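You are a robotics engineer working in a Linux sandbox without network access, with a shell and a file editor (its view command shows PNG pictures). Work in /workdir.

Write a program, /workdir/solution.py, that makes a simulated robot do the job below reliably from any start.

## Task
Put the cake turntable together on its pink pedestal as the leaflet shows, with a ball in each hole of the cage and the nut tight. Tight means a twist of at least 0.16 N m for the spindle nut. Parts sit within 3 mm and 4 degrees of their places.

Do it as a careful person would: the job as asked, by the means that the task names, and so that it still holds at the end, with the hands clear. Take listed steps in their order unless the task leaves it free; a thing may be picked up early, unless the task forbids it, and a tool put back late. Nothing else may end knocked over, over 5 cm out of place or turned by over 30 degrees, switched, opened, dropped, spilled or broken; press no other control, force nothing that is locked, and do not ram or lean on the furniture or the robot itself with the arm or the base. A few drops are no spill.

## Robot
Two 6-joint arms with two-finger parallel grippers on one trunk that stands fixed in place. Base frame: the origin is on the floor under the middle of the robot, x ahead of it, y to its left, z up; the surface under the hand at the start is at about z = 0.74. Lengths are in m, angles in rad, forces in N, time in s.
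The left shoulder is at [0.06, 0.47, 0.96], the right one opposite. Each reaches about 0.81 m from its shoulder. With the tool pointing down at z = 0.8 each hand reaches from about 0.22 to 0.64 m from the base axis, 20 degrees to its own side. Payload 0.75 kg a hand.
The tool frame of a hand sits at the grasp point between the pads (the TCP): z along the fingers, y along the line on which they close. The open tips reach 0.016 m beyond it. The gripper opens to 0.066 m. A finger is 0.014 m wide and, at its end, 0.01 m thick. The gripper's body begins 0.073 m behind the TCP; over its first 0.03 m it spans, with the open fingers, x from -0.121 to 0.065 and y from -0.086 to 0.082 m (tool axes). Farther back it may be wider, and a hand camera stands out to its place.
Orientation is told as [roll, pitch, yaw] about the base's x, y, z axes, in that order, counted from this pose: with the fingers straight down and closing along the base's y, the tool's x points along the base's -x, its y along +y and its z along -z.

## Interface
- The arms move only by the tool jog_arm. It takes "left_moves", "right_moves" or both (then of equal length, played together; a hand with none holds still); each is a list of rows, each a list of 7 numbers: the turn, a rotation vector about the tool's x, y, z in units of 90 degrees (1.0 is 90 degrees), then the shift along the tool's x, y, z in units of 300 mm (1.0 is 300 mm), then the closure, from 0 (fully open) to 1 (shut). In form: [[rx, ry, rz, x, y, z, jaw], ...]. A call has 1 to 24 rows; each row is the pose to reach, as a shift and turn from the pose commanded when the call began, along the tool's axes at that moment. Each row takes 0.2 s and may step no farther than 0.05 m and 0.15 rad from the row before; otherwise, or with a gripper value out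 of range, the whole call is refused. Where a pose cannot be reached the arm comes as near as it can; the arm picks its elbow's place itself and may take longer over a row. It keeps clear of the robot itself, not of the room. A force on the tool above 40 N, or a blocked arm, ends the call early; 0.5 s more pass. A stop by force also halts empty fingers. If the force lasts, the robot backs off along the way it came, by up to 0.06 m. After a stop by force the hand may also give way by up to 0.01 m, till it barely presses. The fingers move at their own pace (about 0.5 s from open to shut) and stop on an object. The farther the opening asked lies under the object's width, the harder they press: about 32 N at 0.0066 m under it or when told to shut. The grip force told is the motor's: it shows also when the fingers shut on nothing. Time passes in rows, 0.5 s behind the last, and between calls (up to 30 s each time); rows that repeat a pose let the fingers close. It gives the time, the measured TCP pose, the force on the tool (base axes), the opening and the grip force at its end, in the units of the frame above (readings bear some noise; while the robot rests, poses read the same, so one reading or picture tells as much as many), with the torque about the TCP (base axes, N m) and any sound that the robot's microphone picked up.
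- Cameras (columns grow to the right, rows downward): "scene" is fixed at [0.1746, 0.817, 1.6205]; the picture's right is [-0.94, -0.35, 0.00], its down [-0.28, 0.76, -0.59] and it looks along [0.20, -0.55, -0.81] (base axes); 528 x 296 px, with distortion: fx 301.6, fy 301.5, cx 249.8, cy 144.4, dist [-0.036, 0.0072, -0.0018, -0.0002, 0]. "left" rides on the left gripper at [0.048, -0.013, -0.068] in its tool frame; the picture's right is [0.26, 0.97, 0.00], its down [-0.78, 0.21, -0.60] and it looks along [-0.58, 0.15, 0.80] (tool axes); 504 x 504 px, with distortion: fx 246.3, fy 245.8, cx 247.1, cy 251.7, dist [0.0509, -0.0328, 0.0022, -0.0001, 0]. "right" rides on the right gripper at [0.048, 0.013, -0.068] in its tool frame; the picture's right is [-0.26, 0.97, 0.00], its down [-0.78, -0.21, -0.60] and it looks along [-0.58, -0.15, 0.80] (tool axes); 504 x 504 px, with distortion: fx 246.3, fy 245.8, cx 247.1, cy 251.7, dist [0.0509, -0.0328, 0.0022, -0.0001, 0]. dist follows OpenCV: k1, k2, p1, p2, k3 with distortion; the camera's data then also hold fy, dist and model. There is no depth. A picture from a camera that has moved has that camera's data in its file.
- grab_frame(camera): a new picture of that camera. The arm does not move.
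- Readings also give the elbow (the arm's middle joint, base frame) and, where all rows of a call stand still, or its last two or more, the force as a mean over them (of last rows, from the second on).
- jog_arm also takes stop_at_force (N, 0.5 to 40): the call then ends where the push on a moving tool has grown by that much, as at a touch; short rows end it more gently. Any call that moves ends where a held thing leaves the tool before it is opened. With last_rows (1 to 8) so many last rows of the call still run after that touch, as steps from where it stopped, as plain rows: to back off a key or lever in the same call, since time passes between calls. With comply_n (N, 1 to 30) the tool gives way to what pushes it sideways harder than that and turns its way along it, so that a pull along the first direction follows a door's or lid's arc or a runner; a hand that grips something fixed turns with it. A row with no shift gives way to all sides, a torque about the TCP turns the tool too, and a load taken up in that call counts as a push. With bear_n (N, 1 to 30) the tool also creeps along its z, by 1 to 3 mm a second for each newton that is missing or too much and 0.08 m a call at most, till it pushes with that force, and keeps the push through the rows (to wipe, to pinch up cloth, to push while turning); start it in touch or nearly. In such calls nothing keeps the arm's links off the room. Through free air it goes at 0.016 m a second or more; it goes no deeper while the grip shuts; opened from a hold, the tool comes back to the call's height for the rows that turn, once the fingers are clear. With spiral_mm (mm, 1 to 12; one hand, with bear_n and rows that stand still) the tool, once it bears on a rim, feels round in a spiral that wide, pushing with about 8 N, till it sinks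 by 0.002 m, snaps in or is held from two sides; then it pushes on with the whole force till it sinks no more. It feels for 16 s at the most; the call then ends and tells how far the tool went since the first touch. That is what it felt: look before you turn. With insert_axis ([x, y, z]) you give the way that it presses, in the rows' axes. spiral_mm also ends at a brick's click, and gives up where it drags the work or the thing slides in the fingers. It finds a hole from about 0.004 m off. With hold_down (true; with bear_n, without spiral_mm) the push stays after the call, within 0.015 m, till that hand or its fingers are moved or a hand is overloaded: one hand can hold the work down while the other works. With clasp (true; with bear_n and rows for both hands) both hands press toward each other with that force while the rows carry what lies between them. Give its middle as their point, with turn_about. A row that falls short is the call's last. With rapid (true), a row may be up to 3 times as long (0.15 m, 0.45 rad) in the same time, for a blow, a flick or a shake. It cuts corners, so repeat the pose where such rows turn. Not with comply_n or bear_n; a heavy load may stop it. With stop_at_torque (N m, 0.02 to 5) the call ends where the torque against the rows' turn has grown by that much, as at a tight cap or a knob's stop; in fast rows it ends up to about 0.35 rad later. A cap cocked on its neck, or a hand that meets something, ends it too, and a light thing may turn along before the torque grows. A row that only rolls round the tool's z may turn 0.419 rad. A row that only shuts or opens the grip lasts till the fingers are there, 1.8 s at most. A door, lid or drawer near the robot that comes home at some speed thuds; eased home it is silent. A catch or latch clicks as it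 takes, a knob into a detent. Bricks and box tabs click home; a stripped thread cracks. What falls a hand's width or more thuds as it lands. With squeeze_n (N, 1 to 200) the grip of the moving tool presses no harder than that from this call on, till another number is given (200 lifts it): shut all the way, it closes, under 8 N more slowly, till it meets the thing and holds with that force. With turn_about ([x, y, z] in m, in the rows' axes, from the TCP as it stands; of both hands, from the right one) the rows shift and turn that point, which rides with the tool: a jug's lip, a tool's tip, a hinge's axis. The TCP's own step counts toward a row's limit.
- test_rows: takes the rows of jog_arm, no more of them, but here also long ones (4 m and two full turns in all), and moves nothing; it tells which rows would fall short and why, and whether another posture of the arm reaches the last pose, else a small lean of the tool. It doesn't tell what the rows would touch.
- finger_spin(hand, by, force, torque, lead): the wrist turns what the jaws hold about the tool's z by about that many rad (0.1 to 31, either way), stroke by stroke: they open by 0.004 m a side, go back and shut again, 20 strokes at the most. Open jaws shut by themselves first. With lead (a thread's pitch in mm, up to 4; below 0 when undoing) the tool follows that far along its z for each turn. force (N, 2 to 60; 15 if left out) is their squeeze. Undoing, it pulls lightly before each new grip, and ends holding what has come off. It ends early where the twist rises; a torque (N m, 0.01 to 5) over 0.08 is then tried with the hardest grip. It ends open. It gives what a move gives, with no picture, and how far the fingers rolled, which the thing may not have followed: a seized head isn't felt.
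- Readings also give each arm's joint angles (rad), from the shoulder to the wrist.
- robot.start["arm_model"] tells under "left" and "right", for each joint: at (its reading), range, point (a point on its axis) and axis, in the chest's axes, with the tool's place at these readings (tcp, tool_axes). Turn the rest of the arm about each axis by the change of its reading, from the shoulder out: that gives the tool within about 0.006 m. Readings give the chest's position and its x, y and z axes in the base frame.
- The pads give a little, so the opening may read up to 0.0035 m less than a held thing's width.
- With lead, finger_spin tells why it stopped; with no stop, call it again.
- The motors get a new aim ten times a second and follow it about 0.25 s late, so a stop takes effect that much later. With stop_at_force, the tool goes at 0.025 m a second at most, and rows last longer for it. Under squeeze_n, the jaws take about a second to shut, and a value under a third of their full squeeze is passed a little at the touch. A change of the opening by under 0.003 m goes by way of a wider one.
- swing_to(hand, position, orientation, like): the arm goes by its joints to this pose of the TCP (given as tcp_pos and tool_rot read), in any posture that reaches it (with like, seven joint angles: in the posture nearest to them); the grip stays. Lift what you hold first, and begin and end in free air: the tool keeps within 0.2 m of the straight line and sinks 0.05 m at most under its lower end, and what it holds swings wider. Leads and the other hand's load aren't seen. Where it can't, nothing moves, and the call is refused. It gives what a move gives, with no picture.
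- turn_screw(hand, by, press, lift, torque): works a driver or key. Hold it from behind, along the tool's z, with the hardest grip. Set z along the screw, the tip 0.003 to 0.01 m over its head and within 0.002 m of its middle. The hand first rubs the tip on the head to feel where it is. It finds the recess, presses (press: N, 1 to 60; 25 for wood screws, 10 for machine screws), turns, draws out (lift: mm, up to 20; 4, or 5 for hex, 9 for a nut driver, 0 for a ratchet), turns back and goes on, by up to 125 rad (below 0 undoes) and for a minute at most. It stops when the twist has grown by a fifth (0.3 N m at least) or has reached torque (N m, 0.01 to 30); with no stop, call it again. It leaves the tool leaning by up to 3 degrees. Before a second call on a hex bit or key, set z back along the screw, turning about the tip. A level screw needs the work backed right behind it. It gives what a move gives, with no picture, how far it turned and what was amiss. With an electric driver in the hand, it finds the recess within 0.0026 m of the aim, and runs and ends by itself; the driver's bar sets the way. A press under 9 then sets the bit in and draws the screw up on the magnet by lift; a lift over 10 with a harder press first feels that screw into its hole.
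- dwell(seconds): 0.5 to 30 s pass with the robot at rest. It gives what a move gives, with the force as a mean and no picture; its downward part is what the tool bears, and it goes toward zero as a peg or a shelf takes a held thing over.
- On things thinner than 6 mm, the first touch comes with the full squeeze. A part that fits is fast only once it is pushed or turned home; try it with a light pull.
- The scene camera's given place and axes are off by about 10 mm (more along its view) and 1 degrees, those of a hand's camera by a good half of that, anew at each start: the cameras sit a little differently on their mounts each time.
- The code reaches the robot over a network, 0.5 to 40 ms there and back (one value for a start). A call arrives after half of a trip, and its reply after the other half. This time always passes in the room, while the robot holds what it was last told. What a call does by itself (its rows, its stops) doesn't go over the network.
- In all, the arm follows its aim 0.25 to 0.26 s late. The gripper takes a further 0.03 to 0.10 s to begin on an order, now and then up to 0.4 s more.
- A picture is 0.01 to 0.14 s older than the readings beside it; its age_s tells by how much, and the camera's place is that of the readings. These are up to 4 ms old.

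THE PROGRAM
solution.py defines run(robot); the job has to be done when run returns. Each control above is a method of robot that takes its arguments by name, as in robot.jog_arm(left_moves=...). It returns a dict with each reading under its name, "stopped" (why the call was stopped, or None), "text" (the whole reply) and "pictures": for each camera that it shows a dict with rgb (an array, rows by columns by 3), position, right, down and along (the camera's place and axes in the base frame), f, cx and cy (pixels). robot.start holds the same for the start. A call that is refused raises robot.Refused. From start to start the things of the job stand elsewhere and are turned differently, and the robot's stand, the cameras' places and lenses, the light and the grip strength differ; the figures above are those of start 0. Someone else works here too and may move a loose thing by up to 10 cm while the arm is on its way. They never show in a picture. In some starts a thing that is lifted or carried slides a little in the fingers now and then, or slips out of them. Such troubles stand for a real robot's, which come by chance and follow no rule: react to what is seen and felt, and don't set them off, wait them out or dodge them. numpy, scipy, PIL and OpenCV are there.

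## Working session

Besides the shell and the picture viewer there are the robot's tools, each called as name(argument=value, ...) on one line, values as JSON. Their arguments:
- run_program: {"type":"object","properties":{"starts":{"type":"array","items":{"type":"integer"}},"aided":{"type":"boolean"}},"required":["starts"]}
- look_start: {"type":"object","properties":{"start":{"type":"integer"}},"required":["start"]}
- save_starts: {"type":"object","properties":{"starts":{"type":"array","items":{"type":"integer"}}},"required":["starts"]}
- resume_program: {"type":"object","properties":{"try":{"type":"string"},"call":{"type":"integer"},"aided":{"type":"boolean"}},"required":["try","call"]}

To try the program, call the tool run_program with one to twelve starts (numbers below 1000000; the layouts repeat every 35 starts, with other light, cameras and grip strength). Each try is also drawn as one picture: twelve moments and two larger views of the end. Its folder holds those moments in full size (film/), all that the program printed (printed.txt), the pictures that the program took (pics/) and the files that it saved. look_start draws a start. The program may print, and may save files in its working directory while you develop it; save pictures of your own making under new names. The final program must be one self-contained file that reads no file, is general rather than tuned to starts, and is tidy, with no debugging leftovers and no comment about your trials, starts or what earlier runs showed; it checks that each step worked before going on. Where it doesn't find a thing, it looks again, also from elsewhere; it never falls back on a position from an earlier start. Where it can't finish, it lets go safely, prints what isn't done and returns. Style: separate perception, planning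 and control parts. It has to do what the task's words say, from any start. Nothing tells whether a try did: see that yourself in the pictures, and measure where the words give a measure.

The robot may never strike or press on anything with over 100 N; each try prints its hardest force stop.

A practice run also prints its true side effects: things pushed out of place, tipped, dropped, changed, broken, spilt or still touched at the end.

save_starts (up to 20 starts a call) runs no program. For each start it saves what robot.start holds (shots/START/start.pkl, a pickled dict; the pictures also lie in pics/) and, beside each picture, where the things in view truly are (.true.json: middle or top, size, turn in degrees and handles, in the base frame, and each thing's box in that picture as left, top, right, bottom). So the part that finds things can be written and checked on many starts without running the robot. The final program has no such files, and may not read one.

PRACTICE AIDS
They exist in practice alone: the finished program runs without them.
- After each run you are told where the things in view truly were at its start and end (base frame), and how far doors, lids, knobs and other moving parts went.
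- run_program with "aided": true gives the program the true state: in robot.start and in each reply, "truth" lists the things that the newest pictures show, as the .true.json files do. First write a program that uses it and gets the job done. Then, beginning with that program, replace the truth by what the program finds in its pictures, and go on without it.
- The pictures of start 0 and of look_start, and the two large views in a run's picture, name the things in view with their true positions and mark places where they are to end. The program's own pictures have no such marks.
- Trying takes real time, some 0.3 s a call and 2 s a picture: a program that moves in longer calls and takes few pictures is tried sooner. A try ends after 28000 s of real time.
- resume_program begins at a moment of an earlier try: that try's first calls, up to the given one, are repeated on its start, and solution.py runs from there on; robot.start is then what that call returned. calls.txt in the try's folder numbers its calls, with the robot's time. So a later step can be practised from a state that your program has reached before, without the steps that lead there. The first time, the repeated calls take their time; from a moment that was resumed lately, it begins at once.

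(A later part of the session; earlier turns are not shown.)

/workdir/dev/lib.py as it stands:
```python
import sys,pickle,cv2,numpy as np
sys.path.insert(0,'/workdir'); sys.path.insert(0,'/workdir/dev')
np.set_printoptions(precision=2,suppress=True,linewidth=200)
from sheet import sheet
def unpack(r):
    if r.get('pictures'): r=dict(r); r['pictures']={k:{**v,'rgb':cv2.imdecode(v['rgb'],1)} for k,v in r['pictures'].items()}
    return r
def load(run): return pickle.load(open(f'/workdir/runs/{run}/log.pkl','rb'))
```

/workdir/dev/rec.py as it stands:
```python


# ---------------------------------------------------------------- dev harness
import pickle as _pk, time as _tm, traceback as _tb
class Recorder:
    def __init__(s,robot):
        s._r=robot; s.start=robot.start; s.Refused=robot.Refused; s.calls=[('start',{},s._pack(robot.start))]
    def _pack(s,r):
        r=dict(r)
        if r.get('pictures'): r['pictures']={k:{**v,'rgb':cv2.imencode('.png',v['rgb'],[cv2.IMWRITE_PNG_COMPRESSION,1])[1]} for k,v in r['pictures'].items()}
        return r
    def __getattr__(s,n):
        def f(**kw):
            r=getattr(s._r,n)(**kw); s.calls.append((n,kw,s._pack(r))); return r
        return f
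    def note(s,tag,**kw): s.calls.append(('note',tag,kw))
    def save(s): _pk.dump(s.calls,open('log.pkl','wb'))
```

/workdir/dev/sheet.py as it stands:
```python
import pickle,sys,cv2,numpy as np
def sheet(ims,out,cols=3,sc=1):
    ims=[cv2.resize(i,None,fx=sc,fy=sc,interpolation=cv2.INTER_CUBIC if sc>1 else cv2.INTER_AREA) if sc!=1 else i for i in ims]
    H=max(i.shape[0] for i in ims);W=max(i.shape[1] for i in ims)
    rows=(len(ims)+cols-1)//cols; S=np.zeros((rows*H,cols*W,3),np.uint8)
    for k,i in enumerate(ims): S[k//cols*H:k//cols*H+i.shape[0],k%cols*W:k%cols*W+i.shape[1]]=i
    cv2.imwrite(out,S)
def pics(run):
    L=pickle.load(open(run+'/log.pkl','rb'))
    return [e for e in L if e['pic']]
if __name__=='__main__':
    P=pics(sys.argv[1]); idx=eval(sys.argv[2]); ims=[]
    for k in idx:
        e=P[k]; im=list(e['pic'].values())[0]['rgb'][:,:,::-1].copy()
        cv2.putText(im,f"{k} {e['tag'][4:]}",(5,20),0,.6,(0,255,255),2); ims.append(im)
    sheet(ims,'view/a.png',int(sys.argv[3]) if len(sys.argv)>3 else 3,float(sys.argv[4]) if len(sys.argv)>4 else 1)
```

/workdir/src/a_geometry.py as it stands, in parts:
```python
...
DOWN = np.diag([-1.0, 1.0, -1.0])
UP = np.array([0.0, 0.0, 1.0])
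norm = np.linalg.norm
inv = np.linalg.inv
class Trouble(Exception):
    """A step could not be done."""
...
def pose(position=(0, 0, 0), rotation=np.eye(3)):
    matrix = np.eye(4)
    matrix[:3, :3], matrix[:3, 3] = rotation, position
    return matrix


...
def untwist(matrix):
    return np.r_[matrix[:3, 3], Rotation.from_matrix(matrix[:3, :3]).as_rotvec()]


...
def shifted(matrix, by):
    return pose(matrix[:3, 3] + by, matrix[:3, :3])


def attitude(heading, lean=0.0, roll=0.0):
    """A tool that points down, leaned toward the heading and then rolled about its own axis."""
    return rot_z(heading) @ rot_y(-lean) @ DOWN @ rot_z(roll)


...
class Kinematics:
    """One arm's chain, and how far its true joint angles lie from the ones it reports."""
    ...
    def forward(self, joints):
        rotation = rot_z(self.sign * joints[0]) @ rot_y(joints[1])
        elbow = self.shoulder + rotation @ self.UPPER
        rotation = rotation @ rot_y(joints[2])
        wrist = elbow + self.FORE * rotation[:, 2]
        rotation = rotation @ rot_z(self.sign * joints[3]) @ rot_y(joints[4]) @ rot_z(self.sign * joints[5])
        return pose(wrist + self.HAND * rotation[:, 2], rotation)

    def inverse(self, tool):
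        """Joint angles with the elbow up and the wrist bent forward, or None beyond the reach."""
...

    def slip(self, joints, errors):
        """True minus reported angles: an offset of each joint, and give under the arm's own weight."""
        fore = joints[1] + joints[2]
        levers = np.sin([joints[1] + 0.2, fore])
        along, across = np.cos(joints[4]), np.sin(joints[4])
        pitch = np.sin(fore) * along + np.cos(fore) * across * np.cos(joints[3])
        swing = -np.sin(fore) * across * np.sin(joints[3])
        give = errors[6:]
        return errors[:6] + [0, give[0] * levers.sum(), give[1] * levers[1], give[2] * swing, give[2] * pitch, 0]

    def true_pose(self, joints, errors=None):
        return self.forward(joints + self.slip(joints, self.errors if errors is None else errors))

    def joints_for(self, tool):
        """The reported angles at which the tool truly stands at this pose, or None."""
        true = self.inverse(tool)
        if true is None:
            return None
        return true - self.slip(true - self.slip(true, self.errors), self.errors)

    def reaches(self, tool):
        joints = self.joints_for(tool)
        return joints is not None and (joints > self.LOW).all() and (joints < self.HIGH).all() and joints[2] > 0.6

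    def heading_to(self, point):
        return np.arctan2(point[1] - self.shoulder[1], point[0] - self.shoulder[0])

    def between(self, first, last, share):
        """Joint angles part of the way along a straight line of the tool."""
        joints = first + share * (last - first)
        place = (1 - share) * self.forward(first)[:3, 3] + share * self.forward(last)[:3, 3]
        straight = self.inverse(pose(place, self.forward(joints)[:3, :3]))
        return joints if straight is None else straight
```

```bash
cd /workdir
python3 - <<'E'
s=open('src/a_geometry.py').read()
a=s.index("    def slip("); b=s.index("    def true_pose")
s=s[:a]+'''    @staticmethod
    def levers(joints):
        """How strongly the arm's own weight bears on each joint."""
        fore, (sin_roll, sin_bend), (cos_roll, cos_bend) = joints[1] + joints[2], np.sin(joints[3:5]), np.cos(joints[3:5])
        return np.array([0, np.sin(joints[1] + 0.2) + np.sin(fore), np.sin(fore), -np.sin(fore) * sin_bend * sin_roll,
                         np.sin(fore) * cos_bend + np.cos(fore) * sin_bend * cos_roll, 0])

    def slip(self, joints, errors):
        """True minus reported angles: an offset of each joint, and some give under the weight."""
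        return errors[:6] + errors[[6, 6, 7, 8, 8, 8]] * self.levers(joints)

'''+s[b:]
open('src/a_geometry.py','w').write(s)
E
cat > src/d_control.py <<'E'


# ======================================================================================================
# Control
# ======================================================================================================

class Arm:
    """Moves one arm to true poses in spite of its soft, sticking joints."""

    SAG = np.array([0, 0.0125, 0.007, 0.015, 0.007, 0])  # how far each joint hangs under its aim, per lever
    PLAY = np.array([0.002, 0.013, 0.007, 0.003, 0.006, 0.003])  # how far each joint trails by friction
    OPEN = 0.066

    def __init__(self, robot, hand):
        self.robot, self.hand = robot, hand
        model = robot.start["arm_model"][hand]
        self.chain = Kinematics(np.add(robot.start["chest position"], model["point"][1]), model["axis"][0][2])
        self.jaw, self.trim, self.side = 0.0, np.zeros(6), np.zeros(6)
        self.read(robot.start)
        self.goal = self.aim = self.joints

    def read(self, reply):
        self.reply = reply
        self.joints = np.delete(reply[self.hand + "_joint angles"], 2)
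        self.width = reply[self.hand + "_width"]

    @property
    def tool(self):
        return self.chain.true_pose(self.joints)

    def aim_for(self, joints):
        return joints - self.SAG * self.chain.levers(joints) + self.PLAY * self.side - self.trim

    def anchor(self, rise=0.0):
        """Rows count from the motors' aim, so this gives them an aim that is known outright."""
        self.goal, self.side = self.joints, np.zeros(6)
        aim = shifted(self.chain.forward(self.aim_for(self.joints)), rise * UP)
        angles = Rotation.from_matrix(aim[:3, :3] @ DOWN).as_euler("xyz")
        self.read(self.robot.swing_to(hand=self.hand, position=aim[:3, 3].tolist(), orientation=angles.tolist(),
                                      like=list(self.reply[self.hand + "_joint angles"])))
        self.goal, self.aim = self.joints, self.chain.inverse(aim)

    def follow(self, path, **options):
        """Runs through joint angles and returns why the robot stopped on the way, or None."""
        for first in range(0, len(path), 24):
            origin, rows = inv(self.chain.forward(self.aim)), []
            lead = self.aim - self.goal
            for joints in path[first:first + 24]:
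                self.side = np.clip(self.side + (joints - self.goal) / 0.001, -1, 1)
                lead += np.clip(0.6 * (self.aim_for(joints) - joints - lead), -0.012, 0.012)
                self.goal, self.aim = joints, joints + lead
                step = untwist(origin @ self.chain.forward(self.aim))
                rows.append([*map(float, step[3:] / (np.pi / 2)), *map(float, step[:3] / 0.3), self.jaw])
            self.read(self.robot.jog_arm(**{self.hand + "_moves": rows}, **options))
            if self.reply["stopped"]:
                self.goal, self.aim = self.joints, self.aim_for(self.joints)
                return self.reply["stopped"]
        return None

    def line(self, first, last, pace):
        """Joint angles of the rows along a straight line; it starts and ends slowly."""
        way = untwist(inv(self.chain.forward(first)) @ self.chain.forward(last))
        turn = max(norm(way[3:]), 0.8 * abs(last - first)[3:].sum())
        count = int(np.ceil(max(norm(way[:3]) / pace, turn / min(0.095, 6 * pace)))) + 2
        steps = np.minimum(1, np.minimum(np.arange(1, count + 1) / 2, np.arange(count, 0, -1) ** 2 / 6))
        return [self.chain.between(first, last, share) for share in np.cumsum(steps) / steps.sum()]

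    def move(self, *tools, pace=0.03, **options):
        """Goes through the poses along straight lines, at about this distance a row."""
        path = [self.goal]
        for tool in tools:
            joints = self.chain.joints_for(tool)
            if joints is None:
                raise Trouble(f"the {self.hand} hand does not reach there")
            path += self.line(path[-1], joints, pace)
        return self.follow(path[1:], **options)

    def learn(self):
        """Makes up from now on for what the joints fall short of; only for use in free air."""
        miss = self.joints - self.goal
        self.trim = self.trim + 0.8 * miss * (abs(miss) > 0.0007)

    def set_opening(self, width, **options):
        self.jaw = float(np.clip(1 - width / self.OPEN, 0, 1))
        return self.follow([self.goal] * 4, **options)
E
cat > dev/x5.py <<'E'

def run(robot):
    robot=Recorder(robot)
    try:
        arms={h:Arm(robot,h) for h in('left','right')}
        for a in arms.values(): a.anchor(.01)
        park=lambda a:pose([.3,-a.chain.sign*.55,1.0],attitude(0))
        ped=[np.array(t['centre']) for t in robot.start['truth'] if 'pedestal' in t['name']]
        arms['right'].move(park(arms['right']))
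        V={'left':[(.38,.10,.99,-.5,-.1),(.52,.12,.97,-.6,.25),(.38,.33,1,-.3,-.15),(.56,.33,.99,0,0),(.56,.6,.99,0,0),(.37,.6,1,.3,-.15),(.42,.5,.96,1.1,.1),(.42,.42,.98,-1.4,.1),(.42,.2,.97,-1.6,.3),(.42,.14,.98,1.1,0)],
           'right':[(.38,-.3,1,0,-.15),(.56,-.3,.98,0,0),(.53,-.1,.97,.6,.25),(.36,-.06,.98,.5,-.1),(.40,.04,.96,1.,.35),(.42,-.2,.96,1.7,.2),(.40,-.1,.97,-1.1,0),(.36,-.1,.93,.3,.4)]}
        errs=[]
        for h,a in arms.items():
            T=[pose(v[:3],attitude(*v[3:])) for v in V[h]]
            if h=='left' and ped:
                for roll in(-2.2,-1.1,0,1.1,2.2): T.append(pose([*ped[0][:2],.96],attitude(a.chain.heading_to(ped[0]),0,roll)))
            for k,t in enumerate(T):
                if not a.chain.reaches(t): print('unreach',h,k); continue
                a.trim*=0; st=a.move(t)
                if st: print(st)
                if k in(1,7,12):
                    E=lambda:norm((a.tool[:3,3]-t[:3,3])[:2]); e=[E()]
                    for d in(.015,.008,.005,.003,.003):
                        t=shifted(t,-d*UP); a.move(t,pace=.004 if d>.01 else .002); a.learn(); e.append(E())
                    errs.append(e)
                robot.grab_frame(camera=h)
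            a.move(park(a))
        print(np.round(np.array(errs)*1e3,1).tolist())
    except Exception: _tb.print_exc()
    robot.save()
E
cat src/a_geometry.py src/d_control.py dev/rec.py dev/x5.py > solution.py; python3 - <<'E'
from solution import *
for h,s,V in[('l',-1,[(.38,.10,.99,-.5,-.1),(.52,.12,.97,-.6,.25),(.38,.33,1,-.3,-.15),(.56,.33,.99,0,0),(.56,.6,.99,0,0),(.37,.6,1,.3,-.15),(.42,.5,.96,1.1,.1),(.42,.42,.98,-1.4,.1),(.42,.2,.97,-1.6,.3),(.42,.14,.98,1.1,0)]),('r',1,[(.38,-.3,1,0,-.15),(.56,-.3,.98,0,0),(.53,-.1,.97,.6,.25),(.36,-.06,.98,.5,-.1),(.40,.04,.96,1.,.35),(.42,-.2,.96,1.7,.2),(.40,-.1,.97,-1.1,0),(.36,-.1,.93,.3,.4)])]:
    c=Kinematics([.06,-.47*s,.96],s); print([bool(c.reaches(pose(v[:3],attitude(*v[3:])))) for v in V])
E
```

```text
[True, True, True, True, True, True, True, True, True, True]
[True, True, True, True, True, True, True, True]
```

run_program(starts=[0,2,6,17,27,31], aided=true)

```text
start 0: the program ran to its end; ended at 137 s after 80 calls; force stops 0; side effects: none; picture: runs/011_start0/film.png
truly, at the start (base frame, m): turntable pedestal middle [0.339, 0.259, 0.794], turned 121.0 degrees; brass bush middle [0.279, 0.496, 0.761], turned -35.0 degrees; ball cage middle [0.38, 0.01, 0.753], turned -90.0 degrees; steel ball middle [0.403, -0.073, 0.753], turned -52.0 degrees; steel ball middle [0.54, 0.161, 0.749], turned -116.0 degrees; steel ball middle [0.445, 0.112, 0.749], turned 119.0 degrees; steel ball middle [0.425, -0.061, 0.753], turned -113.0 degrees; steel ball middle [0.57, -0.13, 0.753], turned -156.0 degrees; steel ball middle [0.386, -0.168, 0.753], turned -80.0 degrees; bearing disc middle [0.54, 0.01, 0.754], turned -90.0 degrees; turntable platter middle [0.505, 0.565, 0.789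], turned -90.0 degrees; spindle nut middle [0.338, 0.494, 0.75], turned -76.0 degrees; bearing tray middle [0.46, -0.045, 0.746], turned -90.0 degrees; turntable leaflet middle [0.742, 0.26, 0.873], turned -90.0 degrees
truly, at the end (base frame, m): turntable pedestal middle [0.339, 0.259, 0.794], turned 121.0 degrees; brass bush middle [0.279, 0.496, 0.761], turned -35.0 degrees; ball cage middle [0.38, 0.01, 0.753], turned -90.0 degrees; steel ball middle [0.403, -0.073, 0.753], turned -52.0 degrees; steel ball middle [0.54, 0.161, 0.749], turned -116.0 degrees; steel ball middle [0.445, 0.112, 0.749], turned 119.0 degrees; steel ball middle [0.425, -0.061, 0.753], turned -113.0 degrees; steel ball middle [0.386, -0.168, 0.753], turned -80.0 degrees; bearing disc middle [0.54, 0.01, 0.754], turned -90.0 degrees; turntable platter middle [0.505, 0.565, 0.789], turned -90.0 degrees; spindle nut middle [0.338, 0.494, 0.75], turned -76.0 degrees; platter tray middle [0.46, 0.565, 0.772], turned -90.0 degrees
[[0.5, 0.6, 1.3, 1.1, 0.8, 0.6], [1.1, 0.1, 1.0, 1.3, 1.0, 0.4], [1.4, 1.5, 0.7, 1.4, 0.3, 0.3], [1.0, 1.0, 1.4, 1.3, 1.1, 0.9], [0.9, 1.6, 1.1, 0.6, 0.7, 0.6]]

start 2: the program ran to its end; ended at 136 s after 80 calls; force stops 0; side effects: none; picture: runs/011_start2/film.png
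truly, at the start (base frame, m): turntable pedestal middle [0.463, 0.338, 0.794], turned -103.0 degrees; brass bush middle [0.285, 0.387, 0.761], turned -7.0 degrees; ball cage middle [0.38, 0.06, 0.753], turned -90.0 degrees; steel ball middle [0.423, -0.177, 0.749], turned -124.0 degrees; steel ball middle [0.491, 0.185, 0.749], turned 6.0 degrees; steel ball middle [0.262, 0.062, 0.749], turned -57.0 degrees; steel ball middle [0.302, -0.178, 0.749], turned 4.0 degrees; steel ball middle [0.462, -0.198, 0.749], turned -99.0 degrees; steel ball middle [0.426, 0.201, 0.749], turned 5.0 degrees; bearing disc middle [0.54, 0.06, 0.754], turned -90.0 degrees; turntable platter middle [0.417, 0.724, 0.763], turned -107.0 degrees; spindle nut middle [0.318, 0.203, 0.746], turned 29.0 degrees; bearing tray middle [0.46, 0.005, 0.746], turned -90.0 degrees
truly, at the end (base frame, m): turntable pedestal middle [0.463, 0.338, 0.794], turned -103.0 degrees; brass bush middle [0.285, 0.387, 0.761], turned -7.0 degrees; ball cage middle [0.38, 0.06, 0.753], turned -90.0 degrees; steel ball middle [0.423, -0.177, 0.749], turned -124.0 degrees; steel ball middle [0.491, 0.185, 0.749], turned 6.0 degrees; steel ball middle [0.262, 0.062, 0.749], turned -57.0 degrees; steel ball middle [0.302, -0.178, 0.749], turned 4.0 degrees; steel ball middle [0.462, -0.198, 0.749], turned -99.0 degrees; steel ball middle [0.426, 0.201, 0.749], turned 5.0 degrees; bearing disc middle [0.54, 0.06, 0.754], turned -90.0 degrees; turntable platter middle [0.417, 0.724, 0.763], turned -107.0 degrees; spindle nut middle [0.318, 0.203, 0.746], turned 29.0 degrees; platter tray middle [0.455, 0.626, 0.772], turned -89.0 degrees
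[[0.8, 1.1, 1.1, 1.0, 0.6, 1.3], [1.7, 0.4, 0.7, 0.6, 1.1, 1.0], [2.4, 2.0, 1.4, 0.5, 0.3, 0.2], [1.3, 0.7, 0.6, 0.4, 0.7, 0.9], [0.5, 0.7, 0.6, 0.9, 0.6, 1.5]]

start 6: the program ran to its end; ended at 136 s after 80 calls; force stops 0; side effects: none; picture: runs/011_start6/film.png
truly, at the start (base frame, m): turntable pedestal middle [0.472, 0.157, 0.794], turned -6.0 degrees; brass bush middle [0.34, 0.356, 0.765], turned -68.0 degrees; ball cage middle [0.426, -0.128, 0.753], turned 83.0 degrees; steel ball middle [0.51, -0.013, 0.749], turned -22.0 degrees; steel ball middle [0.391, -0.32, 0.753], turned 97.0 degrees; steel ball middle [0.594, 0.124, 0.749], turned -146.0 degrees; steel ball middle [0.306, -0.014, 0.749], turned 119.0 degrees; steel ball middle [0.429, 0.031, 0.749], turned -41.0 degrees; bearing disc middle [0.59, -0.14, 0.754], turned -90.0 degrees; turntable platter middle [0.536, 0.428, 0.789], turned -88.0 degrees; spindle nut middle [0.387, 0.391, 0.75], turned 161.0 degrees; bearing tray middle [0.51, -0.195, 0.746], turned -90.0 degrees
truly, at the end (base frame, m): turntable pedestal middle [0.472, 0.157, 0.794], turned -6.0 degrees; brass bush middle [0.34, 0.356, 0.765], turned -68.0 degrees; ball cage middle [0.426, -0.128, 0.753], turned 83.0 degrees; steel ball middle [0.51, -0.013, 0.749], turned -22.0 degrees; steel ball middle [0.391, -0.32, 0.753], turned 97.0 degrees; steel ball middle [0.594, 0.124, 0.749], turned -146.0 degrees; steel ball middle [0.468, -0.385, 0.749], turned 68.0 degrees; steel ball middle [0.306, -0.014, 0.749], turned 119.0 degrees; steel ball middle [0.429, 0.031, 0.749], turned -41.0 degrees; bearing disc middle [0.59, -0.14, 0.754], turned -90.0 degrees; turntable platter middle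 [0.536, 0.428, 0.789], turned -88.0 degrees; spindle nut middle [0.387, 0.391, 0.75], turned 161.0 degrees; platter tray middle [0.491, 0.426, 0.772], turned -88.0 degrees
[[1.3, 1.5, 2.2, 1.3, 1.4, 0.4], [0.7, 0.8, 0.6, 0.6, 0.5, 0.5], [1.7, 1.6, 1.6, 1.2, 0.3, 1.2], [2.0, 1.8, 1.3, 0.6, 0.9, 2.3], [1.0, 0.5, 0.3, 0.5, 0.9, 1.0]]

start 17: the program ran to its end; ended at 134 s after 80 calls; force stops 0; side effects: none; picture: runs/011_start17/film.png
truly, at the start (base frame, m): turntable pedestal middle [0.363, 0.071, 0.794], turned 132.0 degrees; brass bush middle [0.539, 0.036, 0.761], turned 57.0 degrees; ball cage middle [0.38, -0.19, 0.753], turned -90.0 degrees; steel ball middle [0.597, -0.067, 0.749], turned 177.0 degrees; steel ball middle [0.586, -0.427, 0.749], turned -37.0 degrees; steel ball middle [0.518, -0.408, 0.749], turned 73.0 degrees; steel ball middle [0.279, -0.164, 0.749], turned -170.0 degrees; steel ball middle [0.531, -0.351, 0.753], turned -80.0 degrees; steel ball middle [0.598, -0.322, 0.753], turned 3.0 degrees; bearing disc middle [0.54, -0.19, 0.754], turned -90.0 degrees; turntable platter middle [0.505, 0.365, 0.789], turned -90.0 degrees; spindle nut middle [0.264, 0.312, 0.746], turned -166.0 degrees; platter tray middle [0.46, 0.365, 0.772], turned -90.0 degrees; bearing tray middle [0.46, -0.245, 0.746], turned -90.0 degrees; turntable leaflet middle [0.742, 0.06, 0.873], turned -90.0 degrees
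truly, at the end (base frame, m): turntable pedestal middle [0.363, 0.071, 0.794], turned 132.0 degrees; brass bush middle [0.539, 0.036, 0.761], turned 57.0 degrees; ball cage middle [0.38, -0.19, 0.753], turned -90.0 degrees; steel ball middle [0.597, -0.067, 0.749], turned 177.0 degrees; steel ball middle [0.586, -0.427, 0.749], turned -37.0 degrees; steel ball middle [0.518, -0.408, 0.749], turned 73.0 degrees; steel ball middle [0.279, -0.164, 0.749], turned -170.0 degrees; steel ball middle [0.531, -0.351, 0.753], turned -80.0 degrees; steel ball middle [0.598, -0.322, 0.753], turned 3.0 degrees; bearing disc middle [0.54, -0.19, 0.754], turned -90.0 degrees; turntable platter middle [0.505, 0.365, 0.789], turned -90.0 degrees; spindle nut middle [0.264, 0.312, 0.746], turned -166.0 degrees; platter tray middle [0.46, 0.365, 0.772], turned -90.0 degrees; bearing tray middle [0.46, -0.245, 0.746], turned -90.0 degrees
[[1.8, 1.2, 1.2, 1.2, 0.2, 0.2], [1.4, 0.5, 0.7, 0.6, 0.5, 0.3], [2.1, 0.6, 0.6, 0.8, 0.4, 0.4], [1.3, 1.6, 1.5, 1.0, 0.9, 0.5], [1.0, 0.3, 0.8, 1.4, 1.2, 0.6]]

start 27: the program ran to its end; ended at 2 s after 2 calls; force stops 0; side effects: none; picture: runs/011_start27/film.png
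truly, at the start (base frame, m): turntable pedestal middle [0.486, 0.357, 0.794], turned -84.0 degrees; brass bush middle [0.607, 0.343, 0.761], turned -75.0 degrees; ball cage middle [0.38, 0.11, 0.753], turned -90.0 degrees; steel ball middle [0.535, -0.049, 0.753], turned -107.0 degrees; steel ball middle [0.488, -0.058, 0.753], turned 22.0 degrees; steel ball middle [0.421, -0.145, 0.749], turned 138.0 degrees; steel ball middle [0.364, 0.283, 0.749], turned 87.0 degrees; steel ball middle [0.546, 0.001, 0.756], turned 8.0 degrees; steel ball middle [0.58, -0.047, 0.753], turned -110.0 degrees; bearing disc middle [0.556, 0.109, 0.754], turned 167.0 degrees; turntable platter middle [0.406, 0.772, 0.763], turned 170.0 degrees; spindle nut middle [0.314, 0.494, 0.746], turned -87.0 degrees; bearing tray middle [0.46, 0.055, 0.746], turned -90.0 degrees; turntable leaflet middle [0.742, 0.36, 0.873], turned -90.0 degrees
truly, at the end (base frame, m): turntable pedestal middle [0.486, 0.357, 0.794], turned -84.0 degrees; brass bush middle [0.607, 0.343, 0.761], turned -75.0 degrees; ball cage middle [0.38, 0.11, 0.753], turned -90.0 degrees; steel ball middle [0.535, -0.049, 0.753], turned -107.0 degrees; steel ball middle [0.488, -0.058, 0.753], turned 22.0 degrees; steel ball middle [0.421, -0.145, 0.749], turned 138.0 degrees; steel ball middle [0.364, 0.283, 0.749], turned 87.0 degrees; steel ball middle [0.546, 0.001, 0.756], turned 8.0 degrees; steel ball middle [0.58, -0.047, 0.753], turned -110.0 degrees; bearing disc middle [0.556, 0.109, 0.754], turned 167.0 degrees; turntable platter middle [0.406, 0.772, 0.763], turned 170.0 degrees; spindle nut middle [0.314, 0.494, 0.746], turned -87.0 degrees; bearing tray middle [0.46, 0.055, 0.746], turned -90.0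 degrees; turntable leaflet middle [0.742, 0.36, 0.873], turned -90.0 degrees
Traceback (most recent call last):
  File "solution.py", line 256, in run
    arms['right'].move(park(arms['right']))
    ~~~~~~~~~~~~~~~~~~^^^^^^^^^^^^^^^^^^^^^
  File "solution.py", line 221, in move
    return self.follow(path[1:], **options)
           ~~~~~~~~~~~^^^^^^^^^^^^^^^^^^^^^
  File "solution.py", line 191, in follow
    origin, rows = inv(self.chain.forward(self.aim)), []
                       ~~~~~~~~~~~~~~~~~~^^^^^^^^^^
  File "solution.py", line 92, in forward
    rotation = rot_z(self.sign * joints[0]) @ rot_y(joints[1])
                                 ~~~~~~^^^
TypeError: 'NoneType' object is not subscriptable

start 31: the program ran to its end; ended at 135 s after 80 calls; force stops 0; side effects: none; picture: runs/011_start31/film.png
truly, at the start (base frame, m): turntable pedestal middle [0.444, 0.29, 0.794], turned 1.0 degrees; brass bush middle [0.365, 0.451, 0.765], turned -74.0 degrees; ball cage middle [0.38, 0.01, 0.753], turned -90.0 degrees; steel ball middle [0.575, -0.195, 0.749], turned 32.0 degrees; steel ball middle [0.264, -0.054, 0.749], turned -101.0 degrees; steel ball middle [0.496, -0.256, 0.749], turned -2.0 degrees; steel ball middle [0.387, -0.227, 0.749], turned -135.0 degrees; steel ball middle [0.554, -0.068, 0.753], turned -132.0 degrees; steel ball middle [0.417, -0.105, 0.753], turned 137.0 degrees; bearing disc middle [0.54, 0.01, 0.754], turned -90.0 degrees; turntable platter middle [0.505, 0.565, 0.789], turned -90.0 degrees; spindle nut middle [0.283, 0.323, 0.746], turned -86.0 degrees; bearing tray middle [0.46, -0.045, 0.746], turned -90.0 degrees; turntable leaflet middle [0.742, 0.26, 0.873], turned -90.0 degrees
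truly, at the end (base frame, m): turntable pedestal middle [0.444, 0.29, 0.794], turned 1.0 degrees; brass bush middle [0.365, 0.451, 0.765], turned -74.0 degrees; ball cage middle [0.38, 0.01, 0.753], turned -90.0 degrees; steel ball middle [0.575, -0.195, 0.749], turned 32.0 degrees; steel ball middle [0.264, -0.054, 0.749], turned -101.0 degrees; steel ball middle [0.496, -0.256, 0.749], turned -2.0 degrees; steel ball middle [0.387, -0.227, 0.749], turned -135.0 degrees; steel ball middle [0.554, -0.068, 0.753], turned -132.0 degrees; steel ball middle [0.417, -0.105, 0.753], turned 137.0 degrees; bearing disc middle [0.54, 0.01, 0.754], turned -90.0 degrees; turntable platter middle [0.505, 0.565, 0.789], turned -90.0 degrees; spindle nut middle [0.283, 0.323, 0.746], turned -86.0 degrees; platter tray middle [0.46, 0.565, 0.772], turned -90.0 degrees
[[2.7, 2.3, 1.3, 0.6, 0.8, 0.3], [1.2, 1.1, 0.7, 0.7, 0.3, 0.9], [1.7, 1.7, 0.9, 0.7, 0.4, 0.4], [2.3, 0.5, 0.6, 1.4, 0.7, 0.7], [1.2, 0.4, 1.1, 0.4, 1.5, 1.2]]
```

```bash
cd /workdir; ls -la --time-style=full-iso runs/011_*/log.pkl
```

```text
-rw-r--r-- 1 agent agent 8744203 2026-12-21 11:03:10.547957413 +0000 runs/011_start0/log.pkl
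-rw-r--r-- 1 agent agent 8552861 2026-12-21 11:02:09.971953812 +0000 runs/011_start17/log.pkl
-rw-r--r-- 1 agent agent 8628542 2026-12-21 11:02:07.271953652 +0000 runs/011_start2/log.pkl
-rw-r--r-- 1 agent agent  916898 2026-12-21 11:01:31.227951509 +0000 runs/011_start27/log.pkl
-rw-r--r-- 1 agent agent 8588194 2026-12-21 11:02:12.443953959 +0000 runs/011_start31/log.pkl
-rw-r--r-- 1 agent agent 8672379 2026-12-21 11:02:07.983953694 +0000 runs/011_start6/log.pkl
```

```bash
cd /workdir; cat >> dev/lib.py <<'E'
def shots(run): return [(kw['camera'],unpack(r)['pictures'][kw['camera']]) for n,kw,r in load(run) if n=='grab_frame']
E
cd dev; python3 - <<'E'
from lib import *
ims=[]
for s in(2,6,17,31):
    P=shots(f'011_start{s}'); ims+=[P[k][1]['rgb'][:,:,::-1] for k in(0,2,5,7,15,18)]
sheet(ims,'../view/a.png',6,.55)
ims=[]
for s in range(35):
    d=pickle.load(open(f'../shots/{s}/start.pkl','rb')); ims.append(d['pictures']['left']['rgb'][:300,:,::-1])
sheet(ims,'../view/b.png',6,.5)
E
```

```text
(no output)
```

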